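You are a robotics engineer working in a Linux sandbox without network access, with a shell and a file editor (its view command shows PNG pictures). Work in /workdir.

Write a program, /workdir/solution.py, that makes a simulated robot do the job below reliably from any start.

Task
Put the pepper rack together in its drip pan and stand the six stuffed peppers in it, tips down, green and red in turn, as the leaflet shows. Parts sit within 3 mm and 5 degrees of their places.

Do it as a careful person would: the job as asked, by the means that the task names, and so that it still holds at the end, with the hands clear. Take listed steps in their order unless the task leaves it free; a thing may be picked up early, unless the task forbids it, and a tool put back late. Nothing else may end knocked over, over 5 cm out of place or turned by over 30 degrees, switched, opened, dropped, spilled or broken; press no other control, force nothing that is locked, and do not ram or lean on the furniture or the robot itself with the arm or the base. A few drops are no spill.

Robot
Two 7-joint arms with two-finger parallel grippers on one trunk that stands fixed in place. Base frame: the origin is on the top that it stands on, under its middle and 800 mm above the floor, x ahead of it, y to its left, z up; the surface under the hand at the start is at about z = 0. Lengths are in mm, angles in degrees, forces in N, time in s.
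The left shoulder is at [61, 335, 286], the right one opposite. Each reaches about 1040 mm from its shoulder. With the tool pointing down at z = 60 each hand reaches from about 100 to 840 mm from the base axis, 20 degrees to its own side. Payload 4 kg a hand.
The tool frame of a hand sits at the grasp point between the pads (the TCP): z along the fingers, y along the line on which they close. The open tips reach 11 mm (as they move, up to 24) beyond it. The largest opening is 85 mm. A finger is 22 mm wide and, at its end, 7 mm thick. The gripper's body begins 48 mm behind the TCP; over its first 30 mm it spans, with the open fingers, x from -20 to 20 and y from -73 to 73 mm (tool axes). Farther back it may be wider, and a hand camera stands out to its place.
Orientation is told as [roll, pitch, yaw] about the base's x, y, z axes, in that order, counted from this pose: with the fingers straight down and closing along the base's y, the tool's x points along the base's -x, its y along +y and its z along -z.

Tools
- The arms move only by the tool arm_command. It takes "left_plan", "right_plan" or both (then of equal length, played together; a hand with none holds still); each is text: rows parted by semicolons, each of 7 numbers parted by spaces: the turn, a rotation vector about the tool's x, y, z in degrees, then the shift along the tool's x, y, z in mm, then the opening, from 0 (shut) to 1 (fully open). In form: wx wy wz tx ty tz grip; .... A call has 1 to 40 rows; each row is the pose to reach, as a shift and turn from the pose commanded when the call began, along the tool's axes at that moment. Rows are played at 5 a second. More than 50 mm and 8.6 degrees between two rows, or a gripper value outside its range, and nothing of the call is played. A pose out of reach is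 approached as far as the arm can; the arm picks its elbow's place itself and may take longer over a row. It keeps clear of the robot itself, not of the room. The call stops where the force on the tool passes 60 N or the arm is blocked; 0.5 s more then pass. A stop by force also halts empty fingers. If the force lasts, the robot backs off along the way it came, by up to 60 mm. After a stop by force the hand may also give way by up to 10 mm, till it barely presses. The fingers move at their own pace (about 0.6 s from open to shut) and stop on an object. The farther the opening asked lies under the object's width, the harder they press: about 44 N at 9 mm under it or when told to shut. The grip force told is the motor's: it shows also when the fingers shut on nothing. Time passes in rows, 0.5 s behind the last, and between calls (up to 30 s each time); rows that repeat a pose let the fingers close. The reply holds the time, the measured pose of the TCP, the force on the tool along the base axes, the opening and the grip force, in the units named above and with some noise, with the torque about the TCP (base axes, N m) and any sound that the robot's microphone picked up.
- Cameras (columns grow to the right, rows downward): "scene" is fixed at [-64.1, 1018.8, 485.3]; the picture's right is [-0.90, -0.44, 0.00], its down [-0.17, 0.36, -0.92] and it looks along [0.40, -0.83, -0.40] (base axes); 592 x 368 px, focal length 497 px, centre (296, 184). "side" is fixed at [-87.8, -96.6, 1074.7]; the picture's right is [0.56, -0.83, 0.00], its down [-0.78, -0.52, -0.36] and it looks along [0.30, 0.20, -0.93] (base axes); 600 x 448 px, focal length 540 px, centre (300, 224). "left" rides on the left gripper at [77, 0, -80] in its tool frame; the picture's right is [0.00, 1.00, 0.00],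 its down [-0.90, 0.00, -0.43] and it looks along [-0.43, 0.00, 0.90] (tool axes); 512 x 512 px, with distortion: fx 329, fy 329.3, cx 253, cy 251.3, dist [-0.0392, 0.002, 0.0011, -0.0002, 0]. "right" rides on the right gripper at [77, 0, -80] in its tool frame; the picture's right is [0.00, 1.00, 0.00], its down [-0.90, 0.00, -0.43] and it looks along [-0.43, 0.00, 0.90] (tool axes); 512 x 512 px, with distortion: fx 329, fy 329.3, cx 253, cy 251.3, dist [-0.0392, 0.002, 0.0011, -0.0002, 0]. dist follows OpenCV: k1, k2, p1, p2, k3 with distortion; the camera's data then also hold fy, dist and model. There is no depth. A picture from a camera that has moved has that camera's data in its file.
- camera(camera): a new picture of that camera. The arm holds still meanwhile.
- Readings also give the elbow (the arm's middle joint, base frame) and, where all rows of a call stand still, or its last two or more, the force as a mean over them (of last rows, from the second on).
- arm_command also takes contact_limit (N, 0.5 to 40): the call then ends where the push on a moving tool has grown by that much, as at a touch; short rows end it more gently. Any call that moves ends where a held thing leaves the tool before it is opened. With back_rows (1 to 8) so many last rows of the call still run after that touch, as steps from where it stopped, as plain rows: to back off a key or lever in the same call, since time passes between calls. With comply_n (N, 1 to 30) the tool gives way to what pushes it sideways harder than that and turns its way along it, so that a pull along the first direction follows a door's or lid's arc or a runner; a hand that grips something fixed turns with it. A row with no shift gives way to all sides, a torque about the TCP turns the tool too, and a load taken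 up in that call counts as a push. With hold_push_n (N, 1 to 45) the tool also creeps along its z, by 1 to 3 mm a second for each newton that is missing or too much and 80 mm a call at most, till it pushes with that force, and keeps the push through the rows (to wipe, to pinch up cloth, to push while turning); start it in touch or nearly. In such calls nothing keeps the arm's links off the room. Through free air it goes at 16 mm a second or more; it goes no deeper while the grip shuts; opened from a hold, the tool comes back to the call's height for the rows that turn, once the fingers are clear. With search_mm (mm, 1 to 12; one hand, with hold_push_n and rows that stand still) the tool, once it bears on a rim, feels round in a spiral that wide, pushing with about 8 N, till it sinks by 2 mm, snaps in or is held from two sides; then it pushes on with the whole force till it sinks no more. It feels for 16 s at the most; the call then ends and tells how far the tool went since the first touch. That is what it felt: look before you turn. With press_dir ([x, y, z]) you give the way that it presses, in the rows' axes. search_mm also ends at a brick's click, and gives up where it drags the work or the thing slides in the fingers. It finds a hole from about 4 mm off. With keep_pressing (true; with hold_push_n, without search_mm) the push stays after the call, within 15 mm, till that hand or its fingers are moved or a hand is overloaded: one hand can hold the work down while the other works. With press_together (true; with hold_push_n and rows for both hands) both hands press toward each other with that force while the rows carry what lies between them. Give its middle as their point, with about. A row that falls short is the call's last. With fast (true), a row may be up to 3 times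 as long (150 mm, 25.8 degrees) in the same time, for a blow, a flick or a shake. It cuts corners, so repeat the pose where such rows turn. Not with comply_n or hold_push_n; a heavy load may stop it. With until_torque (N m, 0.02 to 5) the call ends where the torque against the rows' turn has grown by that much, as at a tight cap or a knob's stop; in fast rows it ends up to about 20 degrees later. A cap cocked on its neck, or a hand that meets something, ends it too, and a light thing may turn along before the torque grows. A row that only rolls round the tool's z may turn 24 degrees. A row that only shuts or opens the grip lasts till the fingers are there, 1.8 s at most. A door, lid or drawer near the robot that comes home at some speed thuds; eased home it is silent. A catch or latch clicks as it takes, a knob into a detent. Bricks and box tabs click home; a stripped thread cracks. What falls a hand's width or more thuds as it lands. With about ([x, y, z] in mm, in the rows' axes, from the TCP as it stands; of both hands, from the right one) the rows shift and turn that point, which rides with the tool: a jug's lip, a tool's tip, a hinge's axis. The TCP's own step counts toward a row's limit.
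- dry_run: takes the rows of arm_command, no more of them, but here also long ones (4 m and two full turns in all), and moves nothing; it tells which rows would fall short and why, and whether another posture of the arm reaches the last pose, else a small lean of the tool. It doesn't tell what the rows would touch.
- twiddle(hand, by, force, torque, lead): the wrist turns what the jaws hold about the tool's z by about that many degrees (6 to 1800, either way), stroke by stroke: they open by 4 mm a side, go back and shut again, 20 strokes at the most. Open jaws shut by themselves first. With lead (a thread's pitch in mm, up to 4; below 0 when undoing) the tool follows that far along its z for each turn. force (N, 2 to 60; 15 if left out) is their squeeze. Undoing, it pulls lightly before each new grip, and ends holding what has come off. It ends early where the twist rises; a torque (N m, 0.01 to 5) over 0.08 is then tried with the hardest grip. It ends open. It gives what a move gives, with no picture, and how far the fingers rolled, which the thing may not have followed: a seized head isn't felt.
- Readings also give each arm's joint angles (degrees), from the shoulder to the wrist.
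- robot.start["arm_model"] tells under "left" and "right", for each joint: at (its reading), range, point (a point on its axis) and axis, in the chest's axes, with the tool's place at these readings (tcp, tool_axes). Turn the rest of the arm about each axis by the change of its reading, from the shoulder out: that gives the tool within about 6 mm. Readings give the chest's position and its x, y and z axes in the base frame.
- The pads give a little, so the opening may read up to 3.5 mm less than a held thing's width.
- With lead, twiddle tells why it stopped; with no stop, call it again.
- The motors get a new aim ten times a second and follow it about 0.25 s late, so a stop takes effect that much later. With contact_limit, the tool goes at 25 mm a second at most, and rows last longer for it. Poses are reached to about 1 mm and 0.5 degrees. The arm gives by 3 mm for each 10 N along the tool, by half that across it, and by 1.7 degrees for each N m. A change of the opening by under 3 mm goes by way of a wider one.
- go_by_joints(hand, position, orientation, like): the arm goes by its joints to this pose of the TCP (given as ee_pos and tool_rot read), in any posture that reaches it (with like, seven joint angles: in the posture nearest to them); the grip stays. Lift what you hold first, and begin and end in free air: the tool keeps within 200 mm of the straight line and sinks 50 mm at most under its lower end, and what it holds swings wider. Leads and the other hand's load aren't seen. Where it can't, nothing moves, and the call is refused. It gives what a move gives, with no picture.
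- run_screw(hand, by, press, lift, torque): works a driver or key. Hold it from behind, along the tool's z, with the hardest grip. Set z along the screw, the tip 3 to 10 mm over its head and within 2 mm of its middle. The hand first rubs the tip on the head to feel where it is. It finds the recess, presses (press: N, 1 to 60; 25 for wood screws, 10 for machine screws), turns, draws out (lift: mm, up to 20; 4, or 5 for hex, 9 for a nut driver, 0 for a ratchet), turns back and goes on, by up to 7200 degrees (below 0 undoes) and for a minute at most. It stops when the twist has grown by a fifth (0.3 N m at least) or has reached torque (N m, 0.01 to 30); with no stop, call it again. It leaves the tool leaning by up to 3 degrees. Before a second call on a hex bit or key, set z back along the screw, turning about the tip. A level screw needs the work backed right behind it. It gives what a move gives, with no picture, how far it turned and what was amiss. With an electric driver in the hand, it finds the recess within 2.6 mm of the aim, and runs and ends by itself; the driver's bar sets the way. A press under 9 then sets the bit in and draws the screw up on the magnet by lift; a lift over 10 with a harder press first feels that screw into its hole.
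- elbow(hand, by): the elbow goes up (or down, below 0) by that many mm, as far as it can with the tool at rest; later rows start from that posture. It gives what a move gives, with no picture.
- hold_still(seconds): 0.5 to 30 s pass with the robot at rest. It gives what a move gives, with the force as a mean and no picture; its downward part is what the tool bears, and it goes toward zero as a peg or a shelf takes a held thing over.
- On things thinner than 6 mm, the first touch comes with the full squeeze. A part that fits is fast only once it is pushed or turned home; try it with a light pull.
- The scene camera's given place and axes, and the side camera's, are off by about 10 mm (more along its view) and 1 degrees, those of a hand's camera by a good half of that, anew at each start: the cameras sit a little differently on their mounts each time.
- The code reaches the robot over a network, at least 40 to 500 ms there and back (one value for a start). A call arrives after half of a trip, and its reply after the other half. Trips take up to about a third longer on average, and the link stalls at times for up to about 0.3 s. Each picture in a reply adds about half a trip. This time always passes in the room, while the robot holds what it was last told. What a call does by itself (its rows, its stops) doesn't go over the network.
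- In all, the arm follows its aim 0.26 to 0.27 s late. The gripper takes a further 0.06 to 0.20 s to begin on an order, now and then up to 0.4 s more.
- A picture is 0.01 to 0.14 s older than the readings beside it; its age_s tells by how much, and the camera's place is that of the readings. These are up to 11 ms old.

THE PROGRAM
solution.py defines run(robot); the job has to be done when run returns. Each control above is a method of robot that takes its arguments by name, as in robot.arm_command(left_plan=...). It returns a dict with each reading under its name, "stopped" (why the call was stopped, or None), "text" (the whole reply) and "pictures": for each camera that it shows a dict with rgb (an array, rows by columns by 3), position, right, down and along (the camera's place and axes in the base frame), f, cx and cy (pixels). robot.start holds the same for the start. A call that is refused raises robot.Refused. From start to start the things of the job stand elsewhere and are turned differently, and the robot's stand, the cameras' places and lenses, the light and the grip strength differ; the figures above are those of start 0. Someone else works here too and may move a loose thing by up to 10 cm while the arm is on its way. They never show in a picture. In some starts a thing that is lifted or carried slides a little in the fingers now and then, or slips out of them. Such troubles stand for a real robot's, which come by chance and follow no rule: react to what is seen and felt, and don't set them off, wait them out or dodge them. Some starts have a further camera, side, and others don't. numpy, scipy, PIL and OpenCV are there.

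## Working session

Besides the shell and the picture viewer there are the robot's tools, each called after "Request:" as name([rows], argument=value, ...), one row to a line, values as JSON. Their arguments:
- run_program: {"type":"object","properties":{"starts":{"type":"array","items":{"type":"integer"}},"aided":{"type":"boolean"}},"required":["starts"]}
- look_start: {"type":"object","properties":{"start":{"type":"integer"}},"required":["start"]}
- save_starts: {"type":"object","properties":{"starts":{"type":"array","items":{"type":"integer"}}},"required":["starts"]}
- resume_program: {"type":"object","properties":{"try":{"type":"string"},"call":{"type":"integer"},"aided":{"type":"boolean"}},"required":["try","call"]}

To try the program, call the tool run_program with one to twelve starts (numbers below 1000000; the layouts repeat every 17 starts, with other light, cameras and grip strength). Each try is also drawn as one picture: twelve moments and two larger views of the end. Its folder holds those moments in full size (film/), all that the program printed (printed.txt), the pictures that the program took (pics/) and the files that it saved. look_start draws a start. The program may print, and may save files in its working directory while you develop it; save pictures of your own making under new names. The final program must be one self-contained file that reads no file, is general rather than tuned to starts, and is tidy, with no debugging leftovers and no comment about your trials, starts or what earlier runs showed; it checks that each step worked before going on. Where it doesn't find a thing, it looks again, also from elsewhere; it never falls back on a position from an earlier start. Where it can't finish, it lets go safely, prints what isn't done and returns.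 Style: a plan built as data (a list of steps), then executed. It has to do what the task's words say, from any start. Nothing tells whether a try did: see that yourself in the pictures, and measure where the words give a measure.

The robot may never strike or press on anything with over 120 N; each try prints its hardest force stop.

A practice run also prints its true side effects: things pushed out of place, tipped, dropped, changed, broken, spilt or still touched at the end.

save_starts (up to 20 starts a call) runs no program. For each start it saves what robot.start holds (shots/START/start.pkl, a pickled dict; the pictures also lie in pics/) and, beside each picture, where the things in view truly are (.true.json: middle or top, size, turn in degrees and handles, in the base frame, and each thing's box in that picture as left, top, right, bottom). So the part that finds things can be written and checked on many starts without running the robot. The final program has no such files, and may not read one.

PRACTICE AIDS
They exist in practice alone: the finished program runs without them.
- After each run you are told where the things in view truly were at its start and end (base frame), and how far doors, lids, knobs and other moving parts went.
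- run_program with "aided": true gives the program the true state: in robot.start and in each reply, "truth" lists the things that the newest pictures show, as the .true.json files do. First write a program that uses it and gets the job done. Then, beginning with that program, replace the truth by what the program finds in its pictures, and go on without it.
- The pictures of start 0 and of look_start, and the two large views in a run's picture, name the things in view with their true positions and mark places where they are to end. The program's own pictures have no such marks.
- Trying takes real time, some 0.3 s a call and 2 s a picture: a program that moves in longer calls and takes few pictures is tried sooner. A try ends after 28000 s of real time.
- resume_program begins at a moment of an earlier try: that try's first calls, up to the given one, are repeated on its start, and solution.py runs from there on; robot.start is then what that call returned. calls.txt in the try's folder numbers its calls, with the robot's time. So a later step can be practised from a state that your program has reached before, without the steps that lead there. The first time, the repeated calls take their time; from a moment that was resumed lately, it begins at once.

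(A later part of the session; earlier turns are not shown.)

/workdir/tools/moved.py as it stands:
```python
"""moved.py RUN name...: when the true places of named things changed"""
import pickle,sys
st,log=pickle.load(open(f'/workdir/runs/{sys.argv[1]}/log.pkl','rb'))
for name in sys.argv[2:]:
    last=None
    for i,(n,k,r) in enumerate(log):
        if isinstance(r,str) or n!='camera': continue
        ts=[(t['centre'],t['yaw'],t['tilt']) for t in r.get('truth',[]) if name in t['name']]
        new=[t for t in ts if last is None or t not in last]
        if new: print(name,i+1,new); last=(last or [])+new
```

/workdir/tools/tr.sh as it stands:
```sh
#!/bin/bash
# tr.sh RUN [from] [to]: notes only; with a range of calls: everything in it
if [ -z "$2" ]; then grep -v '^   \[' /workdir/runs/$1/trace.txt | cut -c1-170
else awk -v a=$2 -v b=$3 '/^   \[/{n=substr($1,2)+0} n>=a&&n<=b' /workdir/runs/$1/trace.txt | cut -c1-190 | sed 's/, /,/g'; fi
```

View /workdir/view/a.png

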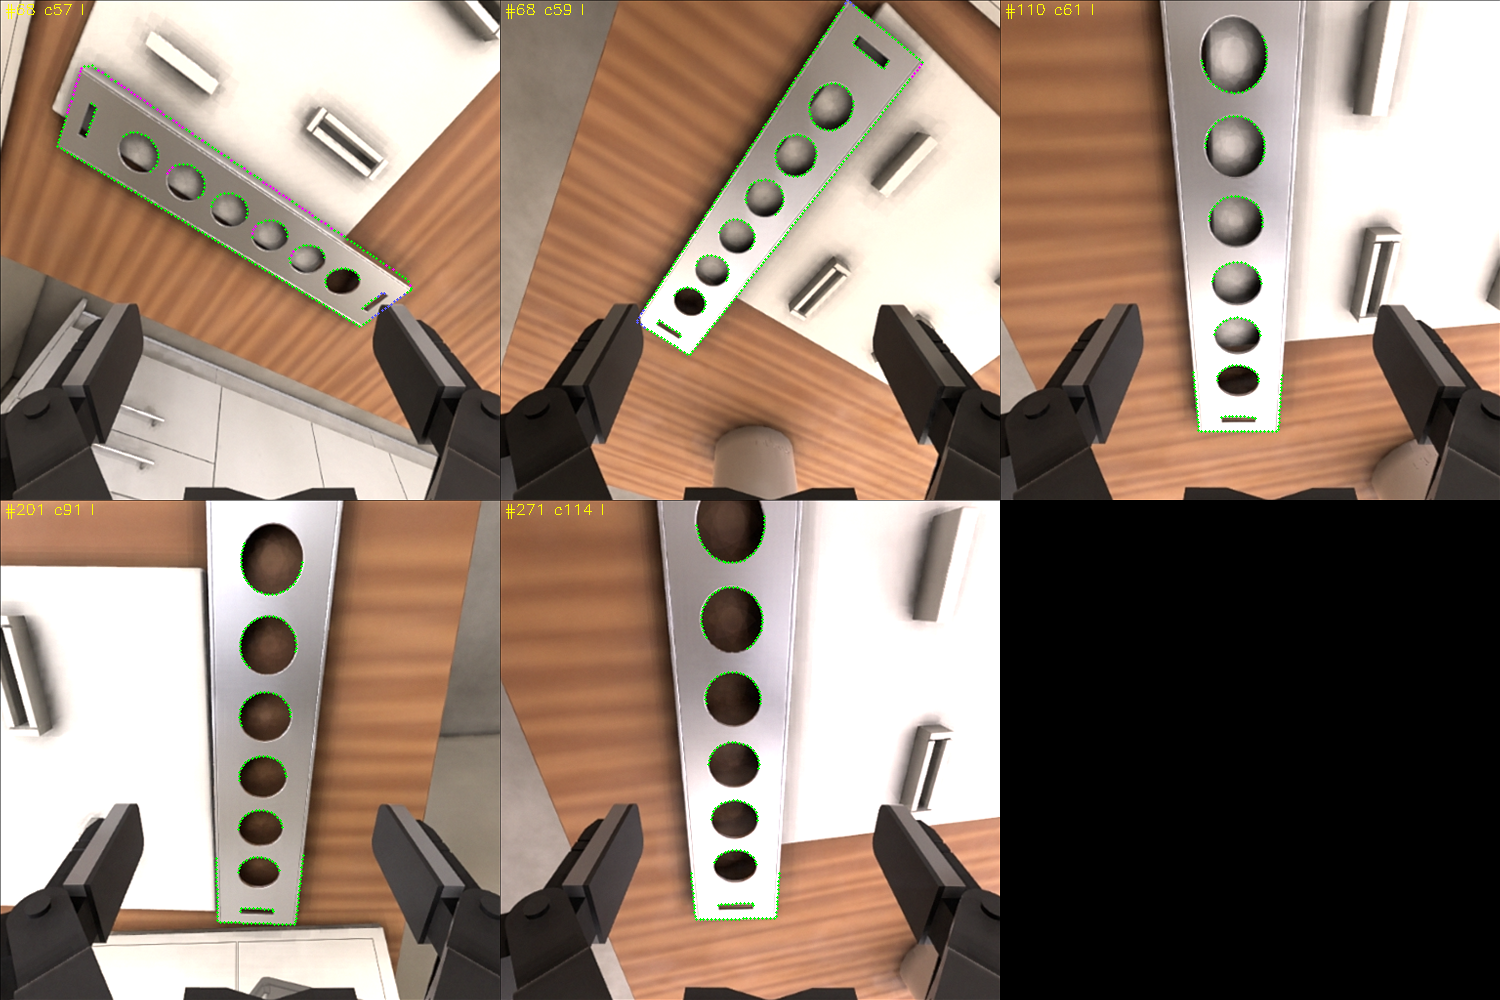

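```bash
cd /workdir && for d in 024_start69 024_start70; do python3 tools/moved.py $d "green" | awk '$2>60' | tail -12; tools/tr.sh $d | grep -E -A14 "DROP" | grep -v -E "measure|confirm pan" | head -36 | cut -c1-120; done; python3 tools/moved.py 024_start72 red | tail -3; tools/tr.sh 024_start72 | grep -E "DROP|locate pepper|found red" | tail -22 | cut -c1-120
```

```text
green 97 [([466.0, -310.0, 25.0], -96.0, 90)]
green 114 [([431.0, -39.0, 33.0], 178.0, 180), ([474.0, -234.0, 24.0], -95.0, 90)]
green 134 [([521.0, -35.0, 112.0], -172.0, 40)]
green 143 [([418.0, 58.0, 148.0], 126.0, 1)]
green 150 [([418.0, 56.0, 66.0], 127.0, 0)]
green 161 [([521.0, -316.0, 114.0], -163.0, 41)]
green 170 [([364.0, 109.0, 148.0], 156.0, 0)]
green 177 [([366.0, 109.0, 66.0], 156.0, 0)]
DROP pepper green right (471.8,-309.3,84.7|-94.5 s91.8)
!! the pepper slipped out of the right hand
found green pepper (371.1,-150.5,24.6|-94.5 s89.6) 0.84/64 #140
found green pepper (478.9,-234.3,24.5|-94.4 s89.7) 0.87/55 #141
found green pepper (470.5,-310.6,24.3|-95.5 s89.4) 0.88/34 #142
found red pepper (484.7,-159.4,24.4|-94.6 s89.3) 0.91/69 #143
found red pepper (365.4,-225.2,24.3|-94.3 s89.4) 0.86/66 #144
found red pepper (359.4,-300.2,24.4|-94.5 s89.9) 0.90/31 #145
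--
DROP pepper green right (452.6,-65.4,80.4|-153.1 s67.3)
!! the pepper slipped out of the right hand
found green pepper (470.6,-310.5,24.9|-95.7 s90.4) 0.87/54 #158
found green pepper (479.5,-234.2,24.7|-94.6 s89.9) 0.84/61 #159
found green pepper (482.7,-216.4,24.5|-152.1 s90.2) 0.36/42 #160
found red pepper (485.6,-159.4,24.6|-94.7 s89.8) 0.89/71 #161
found red pepper (358.6,-299.6,24.5|-94.3 s89.9) 0.80/44 #162
found red pepper (364.2,-224.9,24.7|-94.7 s90.4) 0.95/58 #163
green 117 [([519.0, -247.0, 113.0], -176.0, 51)]
green 126 [([362.0, 83.0, 148.0], 30.0, 1)]
green 135 [([361.0, 83.0, 66.0], 31.0, 0)]
green 148 [([324.0, -372.0, 25.0], -113.0, 90)]
green 166 [([380.0, -62.0, 33.0], 129.0, 180)]
green 186 [([521.0, -247.0, 110.0], -170.0, 52)]
green 195 [([431.0, 89.0, 148.0], 39.0, 3)]
green 203 [([360.0, 82.0, 66.0], 31.0, 0), ([432.0, 87.0, 66.0], 39.0, 0)]
DROP pepper green right (330.2,-369.2,84.2|-113.0 s90.2)
!! the pepper slipped out of the right hand
found green pepper (329.2,-374.3,24.6|-112.9 s90.1) 0.86/36 #177
found green pepper (284.1,-187.2,24.8|-112.6 s90.8) 0.92/49 #178
found green pepper (326.1,-387.2,24.5|-66.0 s90.0) 0.44/16 #179
found red pepper (390.3,-232.2,25.0|-112.7 s90.6) 0.93/61 #180
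found red pepper (225.8,-325.1,25.0|-112.3 s90.8) 0.95/55 #181
found red pepper (255.1,-256.1,24.9|-112.8 s90.7) 0.88/56 #182
--
DROP pepper green right (380.0,-110.0,110.0|180.0 s42.0)
!! the pepper slipped out of the right hand
found green pepper (328.7,-373.9,24.7|-113.3 s90.6) 0.93/44 #195
found green pepper (337.6,-365.3,24.5|-176.7 s89.8) 0.40/40 #196
found green pepper (353.1,-380.6,24.4|104.7 s90.2) 0.24/45 #197
found red pepper (225.7,-324.6,24.6|-113.0 s90.1) 0.89/44 #198
found red pepper (389.7,-231.6,24.6|-112.9 s89.6) 0.85/65 #199
found red pepper (254.9,-255.7,24.8|-112.9 s90.6) 0.90/58 #200
red 306 [([419.0, 19.0, 66.0], 143.0, 0), ([467.0, -35.0, 66.0], 145.0, 0)]
red 317 [([450.0, -316.0, 113.0], -170.0, 41)]
red 328 [([420.0, 20.0, 66.0], 143.0, 0), ([400.0, 26.0, 20.0], -121.0, 90)]
found red pepper (354.1,-397.0,24.5|-84.4 s90.4) 0.93/56 #194
found red pepper (454.0,-236.2,24.5|-84.1 s89.9) 0.85/65 #195
found red pepper (346.5,-322.3,24.4|-84.2 s90.0) 0.92/65 #196
found red pepper (354.5,-397.0,24.5|-84.3 s89.9) 0.78/51 #216
found red pepper (347.2,-322.3,24.5|-84.0 s89.9) 0.89/64 #217
found red pepper (454.1,-236.1,24.4|-84.3 s89.9) 0.79/61 #218
DROP pepper green left (471.5,-199.8,114.0|154.2 s20.5)
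found red pepper (346.4,-322.3,24.4|-84.3 s90.1) 0.96/27 #311
found red pepper (353.8,-397.1,24.4|-84.8 s90.1) 0.90/29 #312
found red pepper (453.8,-233.9,24.6|-91.6 s90.3) 0.74/23 #313
locate pepper (421.9,-169.2,16.4|176.3 s89.9) -> (422.0,-167.8,15.9|176.7 s89.9) 0.92/115 #323
locate pepper (453.8,-233.9,24.6|-91.6 s90.3) -> (453.1,-236.2,24.7|-84.5 s90.6) 0.91/115 #370
DROP pepper red left (400.2,-23.8,166.3|140.1 s9.5)
found red pepper (403.4,21.5,20.7|-124.7 s90.3) 1.00/11 #433
locate pepper (403.4,21.5,20.7|-124.7 s90.3) -> (0.0,0.0,0.0|0.0 s0.0) 0.00/0 #-1
found red pepper (403.3,23.0,20.7|-122.5 s90.2) 1.00/21 #445
found red pepper (402.9,21.4,20.6|-122.2 s90.0) 1.00/11 #457
locate pepper (402.9,21.4,20.6|-122.2 s90.0) -> (0.0,0.0,0.0|0.0 s0.0) 0.00/0 #-1
found red pepper (403.1,22.9,20.6|-121.9 s90.0) 0.83/12 #469
locate pepper (403.1,22.9,20.6|-121.9 s90.0) -> (0.0,0.0,0.0|0.0 s0.0) 0.00/0 #-1
found red pepper (402.8,22.5,20.8|-123.7 s90.4) 0.85/13 #481
locate pepper (402.8,22.5,20.8|-123.7 s90.4) -> (0.0,0.0,0.0|0.0 s0.0) 0.00/0 #-1
```

```bash
cd /workdir; ls; wc -l src/*; ls runs 2>/dev/null | tail -30
```

```text
pics
runs
shots
solution.py
src
src_bak_0015
src_bak_2005
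src_bak_2216
start0
tools
view
  105 src/10_geometry.py
  119 src/20_chain.py
  260 src/30_vision.py
  262 src/40_arm.py
  214 src/50_parts.py
  249 src/60_search.py
  243 src/70_table.py
  392 src/80_job.py
   55 src/90_plan.py
 1899 total
018_start41
018_start49
018_start50
018_start51
018_start52
018_start53
019_start41
019_start54
019_start55
019_start56
019_start57
019_start58
020_start59
020_start60
020_start61
020_start62
020_start63
020_start64
021_start59
021_start60
021_start65
021_start66
021_start67
021_start68
022_start65
023_start65
024_start69
024_start70
024_start71
024_start72
```

```bash
cd /workdir; cat src/10_geometry.py src/20_chain.py src/30_vision.py
```

```text
"""Put the pepper rack together in its drip pan and stand six stuffed peppers in it.

The left hand seats every part. The right hand lifts what lies flat and passes it over upright,
and its camera watches the left hand's work. Poses are 4 x 4 matrices in the base frame; lengths
are in mm, angles in degrees and forces in N.
"""
from contextlib import suppress
from dataclasses import dataclass, field, replace
from itertools import product

import cv2
import numpy as np
from scipy.ndimage import gaussian_filter1d
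from scipy.optimize import linprog
from scipy.spatial.transform import Rotation


class Trouble(Exception):
    """A step did not work out. It may be tried again after a fresh look."""


class NoWay(Trouble):
    """An arm has no clear way to its goal."""


# ---------------------------------------------------------------------------------------------
# Poses
# ---------------------------------------------------------------------------------------------

X, Y, Z = np.eye(3)
inverse = np.linalg.inv


def shift(*offset):
    pose = np.eye(4)
    pose[:3, 3] = np.ravel(offset)
    return pose


def turn(rotation_vector):
    pose = np.eye(4)
    pose[:3, :3] = Rotation.from_rotvec(rotation_vector, degrees=True).as_matrix()
    return pose


def pose_of(axes, position):
    pose = shift(position)
    pose[:3, :3] = Rotation.from_matrix(axes).as_matrix()
    return pose


def twist(values):
    """The pose of six values: a rotation vector, then a shift."""
    return shift(values[3:]) @ turn(values[:3])


def untwist(pose):
    return np.r_[Rotation.from_matrix(pose[:3, :3]).as_rotvec(degrees=True), pose[:3, 3]]


def between(first, second, share):
    return first @ twist(share * untwist(inverse(first) @ second))


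def place(x, y, z, yaw):
    return shift(x, y, z) @ turn(yaw * Z)


def carry(pose, points):
    return np.asarray(points, float) @ pose[:3, :3].T + pose[:3, 3]


def raised(pose, height):
    return shift(height * Z) @ pose


def heading(pose):
    return np.degrees(np.arctan2(pose[..., 1, 0], pose[..., 0, 0]))


def slope(pose):
    """The angle between a pose's z axis and the vertical."""
    return np.degrees(np.arccos(np.clip(pose[2, 2], -1, 1)))


def distance(a, b):
    return np.linalg.norm(a[:3, 3] - b[:3, 3])


def unit(vectors):
    return vectors / np.maximum(np.linalg.norm(vectors, axis=-1, keepdims=True), 1e-9)


def grid(xs, ys, zs):
    return np.array(list(product(xs, ys, zs)), float)


def ring(radius, z, count=32):
    angles = np.arange(count) * 2 * np.pi / count
    return np.c_[radius * np.cos(angles), radius * np.sin(angles), np.full(count, z)]


HALF_TURN = turn(180 * Z)
TOOL_DOWN = np.diag([-1.0, 1.0, -1.0, 1.0])



# ---------------------------------------------------------------------------------------------
# The shape of an arm
# ---------------------------------------------------------------------------------------------

def finger_reach(opening):
    """How far the finger tips lie beyond the TCP."""
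    return float(np.interp(opening, [0, 15, 30, 45, 56, 70, 85], [23.6, 23.4, 22.5, 20.7, 18.7, 15.3, 10.3]))


def hand_balls(opening):
    """Balls (x, y, z, radius) in the tool frame that stand for the fingers, the gripper and its camera."""
    half, tip = opening / 2, finger_reach(opening)
    finger = [(x, half + 3.7, tip - 3.7, 3.7) for x in (-7, 0, 7)] + [(x, half + 3.7, tip - 1, 1) for x in (-10, 10)]
    finger += [(x, half + radius, tip - back, radius) for x in (-5, 5) for back, radius in ((14, 6.5), (27, 8))]
    finger += [(0, half + 8, tip - 48, 18), (0, half / 2 + 28, -68, 22), (0, 20, -90, 30), (56, 28, -158, 22)]
    middle = [(82, 0, -93, 23), (50, 0, -112, 20), (-36, 0, -100, 21), (56, 0, -158, 22)]
    middle += [(0, 0, -120, 42), (0, 0, -165, 46)]
    return np.r_[finger, np.multiply(finger, [1, -1, 1, 1]), middle]


def moved_balls(poses, balls):
    """Balls carried by a pose, or by each of a stack of poses."""
    centres = balls[:, :3] @ np.swapaxes(poses[..., :3, :3], -1, -2) + poses[..., None, :3, 3]
    return np.concatenate([centres, np.broadcast_to(balls[:, 3:], centres.shape[:-1] + (1,))], axis=-1)


def gap_between(balls, others):
    offsets = balls[..., :, None, :3] - others[..., None, :, :3]
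    return (np.linalg.norm(offsets, axis=-1) - balls[..., :, None, 3] - others[..., None, :, 3]).min(axis=(-1, -2))


@dataclass
class Box:
    pose: np.ndarray
    half: tuple

    def moved(self, pose):
        return Box(pose @ self.pose, self.half)

    def corners(self):
        return carry(self.pose, grid(*[(-half, half) for half in self.half]))

    def gap(self, balls):
        beyond = np.abs((balls[..., :3] - self.pose[:3, 3]) @ self.pose[:3, :3]) - self.half
        outside = np.linalg.norm(np.maximum(beyond, 0), axis=-1) + np.minimum(beyond.max(axis=-1), 0)
        return (outside - balls[..., 3]).min(axis=-1)


def block(xs, ys, zs):
    spans = np.array([xs, ys, zs], float)
    return Box(shift(spans.mean(axis=1)), tuple(np.ptp(spans, axis=1) / 2))


class Chain:
    """One arm's joints. Its methods take stacks of postures, each of seven joint angles."""

    LINKS = [(0, 1, 55), (1, 3, 56), (3, 5, 54), (5, 6, 48)]

    def __init__(self, start, name):
        model = start["arm_model"][name]
        chest = pose_of(np.transpose(start["chest axes"]), start["chest position"])
        self.zero = np.array(model["at"], float)
        self.points = carry(chest, model["point"])
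        self.axes = unit(np.array(model["axis"]) @ chest[:3, :3].T)
        self.tool = chest @ pose_of(np.transpose(model["tool_axes"]), model["tcp"])
        self.lowest, self.highest = np.array(model["range"], float).T
        self.lowest[5] = 8.0

    def forward(self, postures):
        """The tool's poses, a point on each joint's axis, and the axes."""
        angles = np.radians(postures - self.zero)[..., None, None]
        skew = np.cross(np.eye(3), self.axes[:, None])
        turns = np.eye(3) + np.sin(angles) * skew + (1 - np.cos(angles)) * (skew @ skew)
        steps = np.zeros(turns.shape[:2] + (4, 4))
        steps[..., :3, :3], steps[..., 3, 3] = turns, 1
        steps[..., :3, 3] = self.points - np.einsum("njab,jb->nja", turns, self.points)
        for joint in range(1, 7):
            steps[:, joint] = steps[:, joint - 1] @ steps[:, joint]
        points = np.einsum("njab,jb->nja", steps[..., :3, :3], self.points) + steps[..., :3, 3]
        return steps[:, 6] @ self.tool, points, np.einsum("njab,jb->nja", steps[..., :3, :3], self.axes)

    def follow(self, postures, targets, rounds=3, freedom=np.ones(7)):
        """The postures at some targets, got with the least joint motion, and whether they are within reach."""
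        for _ in range(rounds + 1):
            tools, points, axes = self.forward(postures)
            turns = Rotation.from_matrix(targets[..., :3, :3] @ np.swapaxes(tools[:, :3, :3], 1, 2))
            errors = np.c_[(targets[..., :3, 3] - tools[:, :3, 3]) / 1000, turns.as_rotvec()]
            effects = np.concatenate([np.cross(axes, tools[:, None, :3, 3] - points) / 1000, axes], axis=2)
            effects *= freedom[:, None]
            pulls = np.linalg.solve(np.swapaxes(effects, 1, 2) @ effects + 1e-5 * np.eye(6), errors[..., None])
            steps = np.degrees(effects @ pulls)[..., 0] * freedom
            postures = postures + steps / np.maximum(np.abs(steps).max(axis=1, keepdims=True) / 20, 1)
        return postures, np.linalg.norm(errors, axis=1) < 2e-3

    def solve(self, targets, swivels):
        """Postures with the elbow up, each swung out by about its swivel angle."""
        seeds = np.tile([0.0, 20, 0, 100, 0, 60, 0], (len(targets), 1))
        seeds[:, 2] = swivels
        tools = self.forward(seeds)[0]
        across = np.swapaxes(tools[:, :3, :3], 1, 2) @ targets[:, :3, :3]
        seeds[:, 6] = heading(across) * np.sign(self.axes[6] @ self.tool[:3, 2])
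        postures, reached = self.follow(seeds, targets, 16, np.array([1, 1, 0.1, 1, 1, 1, 1]))
        postures[:, 6] = (postures[:, 6] + 180) % 360 - 180
        return postures, reached

    def play(self, postures):
        """How far the joints are from the ends of their ranges."""
        return np.minimum(postures - self.lowest, self.highest - postures).min(axis=-1)

    def link_balls(self, points):
        """Balls along the links: first six for the foot, then six for each link towards the wrist."""
        points = points.copy()
        points[:, 0, 2] = 0
        shares = np.linspace(0, 1, 6)[:, None]
        runs = [np.pad(points[:, a, None] * (1 - shares) + points[:, b, None] * shares, [(0, 0), (0, 0), (0, 1)],
                       constant_values=radius) for a, b, radius in self.LINKS]
        return np.concatenate(runs, axis=1)

# ---------------------------------------------------------------------------------------------
# Pictures
# ---------------------------------------------------------------------------------------------

CAMERA_TILT = 25.45
CAMERA_MOUNT = shift(77, 0, -80) @ turn(-CAMERA_TILT * Y) @ turn(90 * Z)
WOOD_COLOUR = np.array([170.0, 116.0, 82.0])


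def hand_solids(opening):
    """Convex solids in the tool frame that enclose the fingers and the front of the gripper."""
    half, tip = opening / 2, finger_reach(opening)
    solids = [grid((-35, 35), (-40, 40), (-75, -66))]
    for side in (-1, 1):
        solids.append(grid((-12, 12), (side * (half - 0.7), side * (half + 9)), (tip + 1.5, tip - 40)))
        solids.append(grid((-12, 12), (side * half, side * (half + 14)), (tip - 7, tip - 40)))
        solids.append(np.r_[grid((-20, 20), (side * (half - 4), side * (half + 24)), [tip - 36]),
                            grid((-20, 20), (side * 5, side * 75), [-70])])
    return solids


class Picture:
    """A hand camera's picture, without its distortion and balanced on the colour of the table."""

    def __init__(self, data, arm):
        self.arm, self.tool = arm, arm.pose
        self.focal = np.array([data["f"], data.get("fy", data["f"])], float)
        self.centre = np.array([data["cx"], data["cy"]], float)
        lens = np.array([[self.focal[0], 0, self.centre[0]], [0, self.focal[1], self.centre[1]], [0, 0, 1]])
        raw = np.asarray(data["rgb"], np.float32)
        self.size = raw.shape[1::-1]
        maps = cv2.initUndistortRectifyMap(lens, np.array(data.get("dist", [0] * 5), float), None, lens,
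                                           self.size, cv2.CV_32FC1)
        self.rgb = cv2.remap(raw, *maps, cv2.INTER_CUBIC, borderMode=cv2.BORDER_REPLICATE) * self._gains(raw)
        self.fingers = [carry(each.pose, solid) for each in (arm, arm.other) for solid in hand_solids(each.width)]
        self.links = np.r_[arm.balls()[:12], arm.other.balls()]

    @staticmethod
    def _gains(raw):
        red, green, blue = np.moveaxis(raw[::4, ::4], 2, 0)
        share = (green - blue) / np.maximum(red - blue, 1)
        wood = (red > 1.45 * blue) & (red > 45) & (share > 0.2) & (share < 0.6)
        if wood.mean() < 0.03:
            return np.ones(3, np.float32)
        return (WOOD_COLOUR / np.median(raw[::4, ::4][wood], axis=0)).astype(np.float32)

    @property
    def camera(self):
        return self.tool @ self.arm.mount

    def project(self, points, camera=None):
        camera = self.camera if camera is None else camera
        local = (points - camera[:3, 3]) @ camera[:3, :3]
        return local[..., :2] / np.maximum(local[..., 2:], 5.0) * self.focal + self.centre

    def free_view(self, hidden_by=()):
        """The mask of the pixels that neither the robot nor any of some convex solids covers."""
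        mask = np.zeros(self.size[::-1], np.uint8)
        mask[4:-4, 4:-4] = 1
        camera = self.camera
        for solid in self.fingers + list(hidden_by):
            if hull := hull_of(self, camera, solid):
                cv2.fillConvexPoly(mask, hull[1].round().astype(np.int32), 0)
        for ball in self.links[self.links[:, 3] >= 20]:
            rim = ball[:3] + ring(ball[3], 0, 12) @ camera[:3, :3].T
            if (ball[:3] - camera[:3, 3]) @ camera[:3, 2] > ball[3]:
                cv2.fillConvexPoly(mask, self.project(rim).astype(np.int32), 0)
        return cv2.erode(mask, np.ones((3, 3), np.uint8))

    def sample(self, image, pixels):
        pixels = pixels.astype(np.float32)
        return cv2.remap(image, pixels[..., 0], pixels[..., 1], cv2.INTER_LINEAR)

    def find_edges(self, pixels, normals, reach, contrast):
        """Along each normal: the offset of the most telling edge within reach, and its strength."""
        steps = np.arange(-reach - 2.5, reach + 2.51, 0.5)
        profiles = self.sample(self.rgb, pixels[:, None] + steps[None, :, None] * normals[:, None])
        slopes = 2 * gaussian_filter1d(profiles, 1.5, axis=1, order=1)
        strength = np.linalg.norm(slopes, axis=2) / 3 ** 0.5 if contrast is None else slopes @ contrast
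        before, here, after = strength[:, 3:-5], strength[:, 4:-4], strength[:, 5:-3]
        steps = steps[4:-4]
        peaks = np.where((here >= before) & (here > after), here * np.exp(-0.5 * (steps / reach) ** 2), 0)
        best = (np.arange(len(pixels)), peaks.argmax(axis=1))
        bend = np.minimum(before[best] - 2 * here[best] + after[best], -1e-6)
        offsets = steps[best[1]] + 0.5 * np.clip((before[best] - after[best]) / (2 * bend), -1, 1)
        return offsets, np.where(peaks[best] > 0, here[best], 0)


# ---------------------------------------------------------------------------------------------
# Fitting a shape's outline to the edges in pictures
# ---------------------------------------------------------------------------------------------

EDGE_FLOOR = 2.0


@dataclass
class Shape:
    """What shows of a thing: convex solids and flat faces (each a cloud of corners), and holes (two mouths each).

    Holes show from above, and from below too if they go through. The contrast tells how the colour
    changes outwards across an edge, if that is known. Shown picks the trustworthy points of the
    outline for an eye at some place.
    """
    solids: list
    faces: list = field(default_factory=list)
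    holes: list = field(default_factory=list)
    through: bool = False
    contrast: object = None
    shown: object = None

    def outline(self, picture, camera):
        """Points of the outline seen from a camera (posed in the shape's frame), and their outward normals."""
        def hulls_of(clouds):
            return [hull for cloud in clouds if (hull := hull_of(picture, camera, cloud))]

        points, normals = [np.zeros((0, 3))], [np.zeros((0, 2))]
        solids = hulls_of(self.solids)
        for corners, pixels in solids + hulls_of(self.faces):
            spots, places, outward = walk_round(corners, pixels)
            keep = ~covered(places, [other for _, other in solids if other is not pixels])
            points.append(spots[keep])
            normals.append(outward[keep])
        for hole in self.holes:
            steepness = unit(camera[:3, 3] - hole[0][0])[2]
            if (abs(steepness) if self.through else steepness) > 0.25 and len(mouths := hulls_of(hole)) == 2:
                spots, places, outward = walk_round(*mouths[0])
                keep = covered(places, [mouths[1][1]], 0.6)
                points.append(spots[keep])
                normals.append(-outward[keep])
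        points, normals = np.concatenate(points), np.concatenate(normals)
        keep = slice(None) if self.shown is None else self.shown(points, camera[:3, 3])
        return points[keep], normals[keep]


def hull_of(picture, camera, corners):
    """The corners (with their depths) round the part of a cloud that is near the picture, and their pixels."""
    pixels, depths = picture.project(corners, camera), (corners - camera[:3, 3]) @ camera[:3, 2]
    near = np.flatnonzero((depths > 15) & (np.abs(pixels - picture.centre).max(axis=1) < 2 * max(picture.size)))
    if len(near) < 3:
        return None
    order = near[cv2.convexHull(pixels[near].astype(np.float32), returnPoints=False).ravel()]
    return (np.c_[corners[order], depths[order]], pixels[order]) if len(order) > 2 else None


def walk_round(corners, pixels, spacing=4.0):
    """Evenly spaced points round a projected polygon: in space, in the picture, and their normals."""
    sides = np.roll(pixels, -1, axis=0) - pixels
    lengths = np.linalg.norm(sides, axis=1)
    ends = np.cumsum(lengths)
    marks = np.arange(spacing / 2, ends[-1], spacing)
    index = np.searchsorted(ends, marks)
    share = (1 - (ends[index] - marks) / lengths[index])[:, None]
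    first, second = corners[index], np.roll(corners, -1, axis=0)[index]
    in_space = share * first[:, 3:] / (share * first[:, 3:] + (1 - share) * second[:, 3:])
    return ((first + in_space * (second - first))[:, :3], pixels[index] + share * sides[index],
            unit(sides[index][:, ::-1] * [1, -1]))


def covered(places, polygons, margin=1.0):
    """Which picture points lie in any of some convex polygons, or within a margin of one."""
    inside = np.zeros(len(places), bool)
    for polygon in polygons:
        outward = unit((np.roll(polygon, -1, axis=0) - polygon)[:, ::-1] * [1, -1])
        inside |= (places @ outward.T - (polygon * outward).sum(axis=1)).max(axis=1) < margin
    return inside


class Match:
    """The edges found in one picture near a posed shape's outline."""

    def __init__(self, picture, shape, pose, reach, mask):
        camera = inverse(pose) @ picture.camera
        points, normals = shape.outline(picture, camera)
        pixels = picture.project(points, camera)
        column, row = np.clip(pixels, 0, np.array(picture.size) - 1).astype(int).T
        seen = mask[row, column] > 0
        self.picture, self.count = picture, int(seen.sum())
        points, normals, pixels = points[seen], normals[seen], pixels[seen]
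        offsets, strength = np.zeros((2, 0))
        if self.count:
            offsets, strength = picture.find_edges(pixels, normals, reach, shape.contrast)
        found = strength > EDGE_FLOOR
        self.points, self.normals = points[found], normals[found]
        self.edges = (pixels + offsets[:, None] * normals)[found]
        self.weights = np.sqrt(np.minimum(strength[found] / (4 * EDGE_FLOOR), 1))

    def gaps(self, pose, camera=None):
        pixels = self.picture.project(carry(pose, self.points), camera)
        return ((pixels - self.edges) * self.normals).sum(axis=1)

    def agreeing(self, pose):
        ranges = np.linalg.norm(carry(pose, self.points) - self.picture.camera[:3, 3], axis=1)
        return int((np.abs(self.gaps(pose)) < np.maximum(1.0, 0.6 * self.picture.focal[0] / ranges)).sum())


@dataclass
class Fit:
    pose: np.ndarray
    agreement: float
    count: int

    def good(self, agreement=0.6, count=25):
        return self.agreement >= agreement and self.count >= count


def merit(fit):
    return fit.agreement * fit.count / (fit.count + 10)


def best_of(fits):
    return max(fits, key=merit, default=Fit(np.eye(4), 0, 0))


def closeness(shape, pose, pictures, masks):
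    """A rough measure of how near a posed shape's outline lies to strong edges."""
    matches = [Match(picture, shape, pose, 8, mask) for picture, mask in zip(pictures, masks)]
    near = sum((match.weights * np.exp(-(match.gaps(pose) / 4) ** 2)).sum() for match in matches)
    return near / (sum(match.count for match in matches) + 10)


def narrow_down(residuals, values, reach):
    """Least squares that discounts gaps far beyond the reach, and draws each value towards zero."""
    ones = np.eye(len(values))
    for scale in (0.5, 0.3, 0.2, 0.2, 0.2):
        gaps = residuals(values)
        slopes = np.array([(residuals(values + 1e-3 * one) - gaps) / 1e-3 for one in ones])
        weighted = slopes / (1 + (gaps / (0.1 + scale * reach)) ** 2)
        values = values - np.linalg.solve(weighted @ slopes.T + ones, weighted @ gaps + values)
    return values


def fit_shape(shape, guess, pictures, play, reaches=(8, 5, 3, 2), hidden_by=(), axes=np.eye(4)):
    """Refine a pose, by the nearest edges first and by farther ones if those don't agree.

    Play is how far the pose may be off, as a twist in the axes given in the shape's frame.
    """
    play = np.array(play, float)
    free = play > 0

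    def posed(values):
        change = np.zeros(6)
        change[free] = values * play[free]
        return guess @ axes @ twist(change) @ inverse(axes)

    def residuals(values):
        pose = posed(values)
        return np.concatenate([match.gaps(pose) * match.weights for match in matches])

    fits, masks = [], [picture.free_view(hidden_by) for picture in pictures]
    for first in sorted({len(reaches) - 2, (len(reaches) - 2) // 2, 0}, reverse=True):
        values = np.zeros(free.sum())
        for reach in reaches[first:]:
            matches = [Match(picture, shape, posed(values), reach, mask) for picture, mask in zip(pictures, masks)]
            values = narrow_down(residuals, values, reach)
        pose, count = posed(values), sum(match.count for match in matches)
        fits.append(Fit(pose, sum(match.agreeing(pose) for match in matches) / max(count, 1), count))
        if fits[-1].good(0.9):
            break
    return best_of(fits)
```

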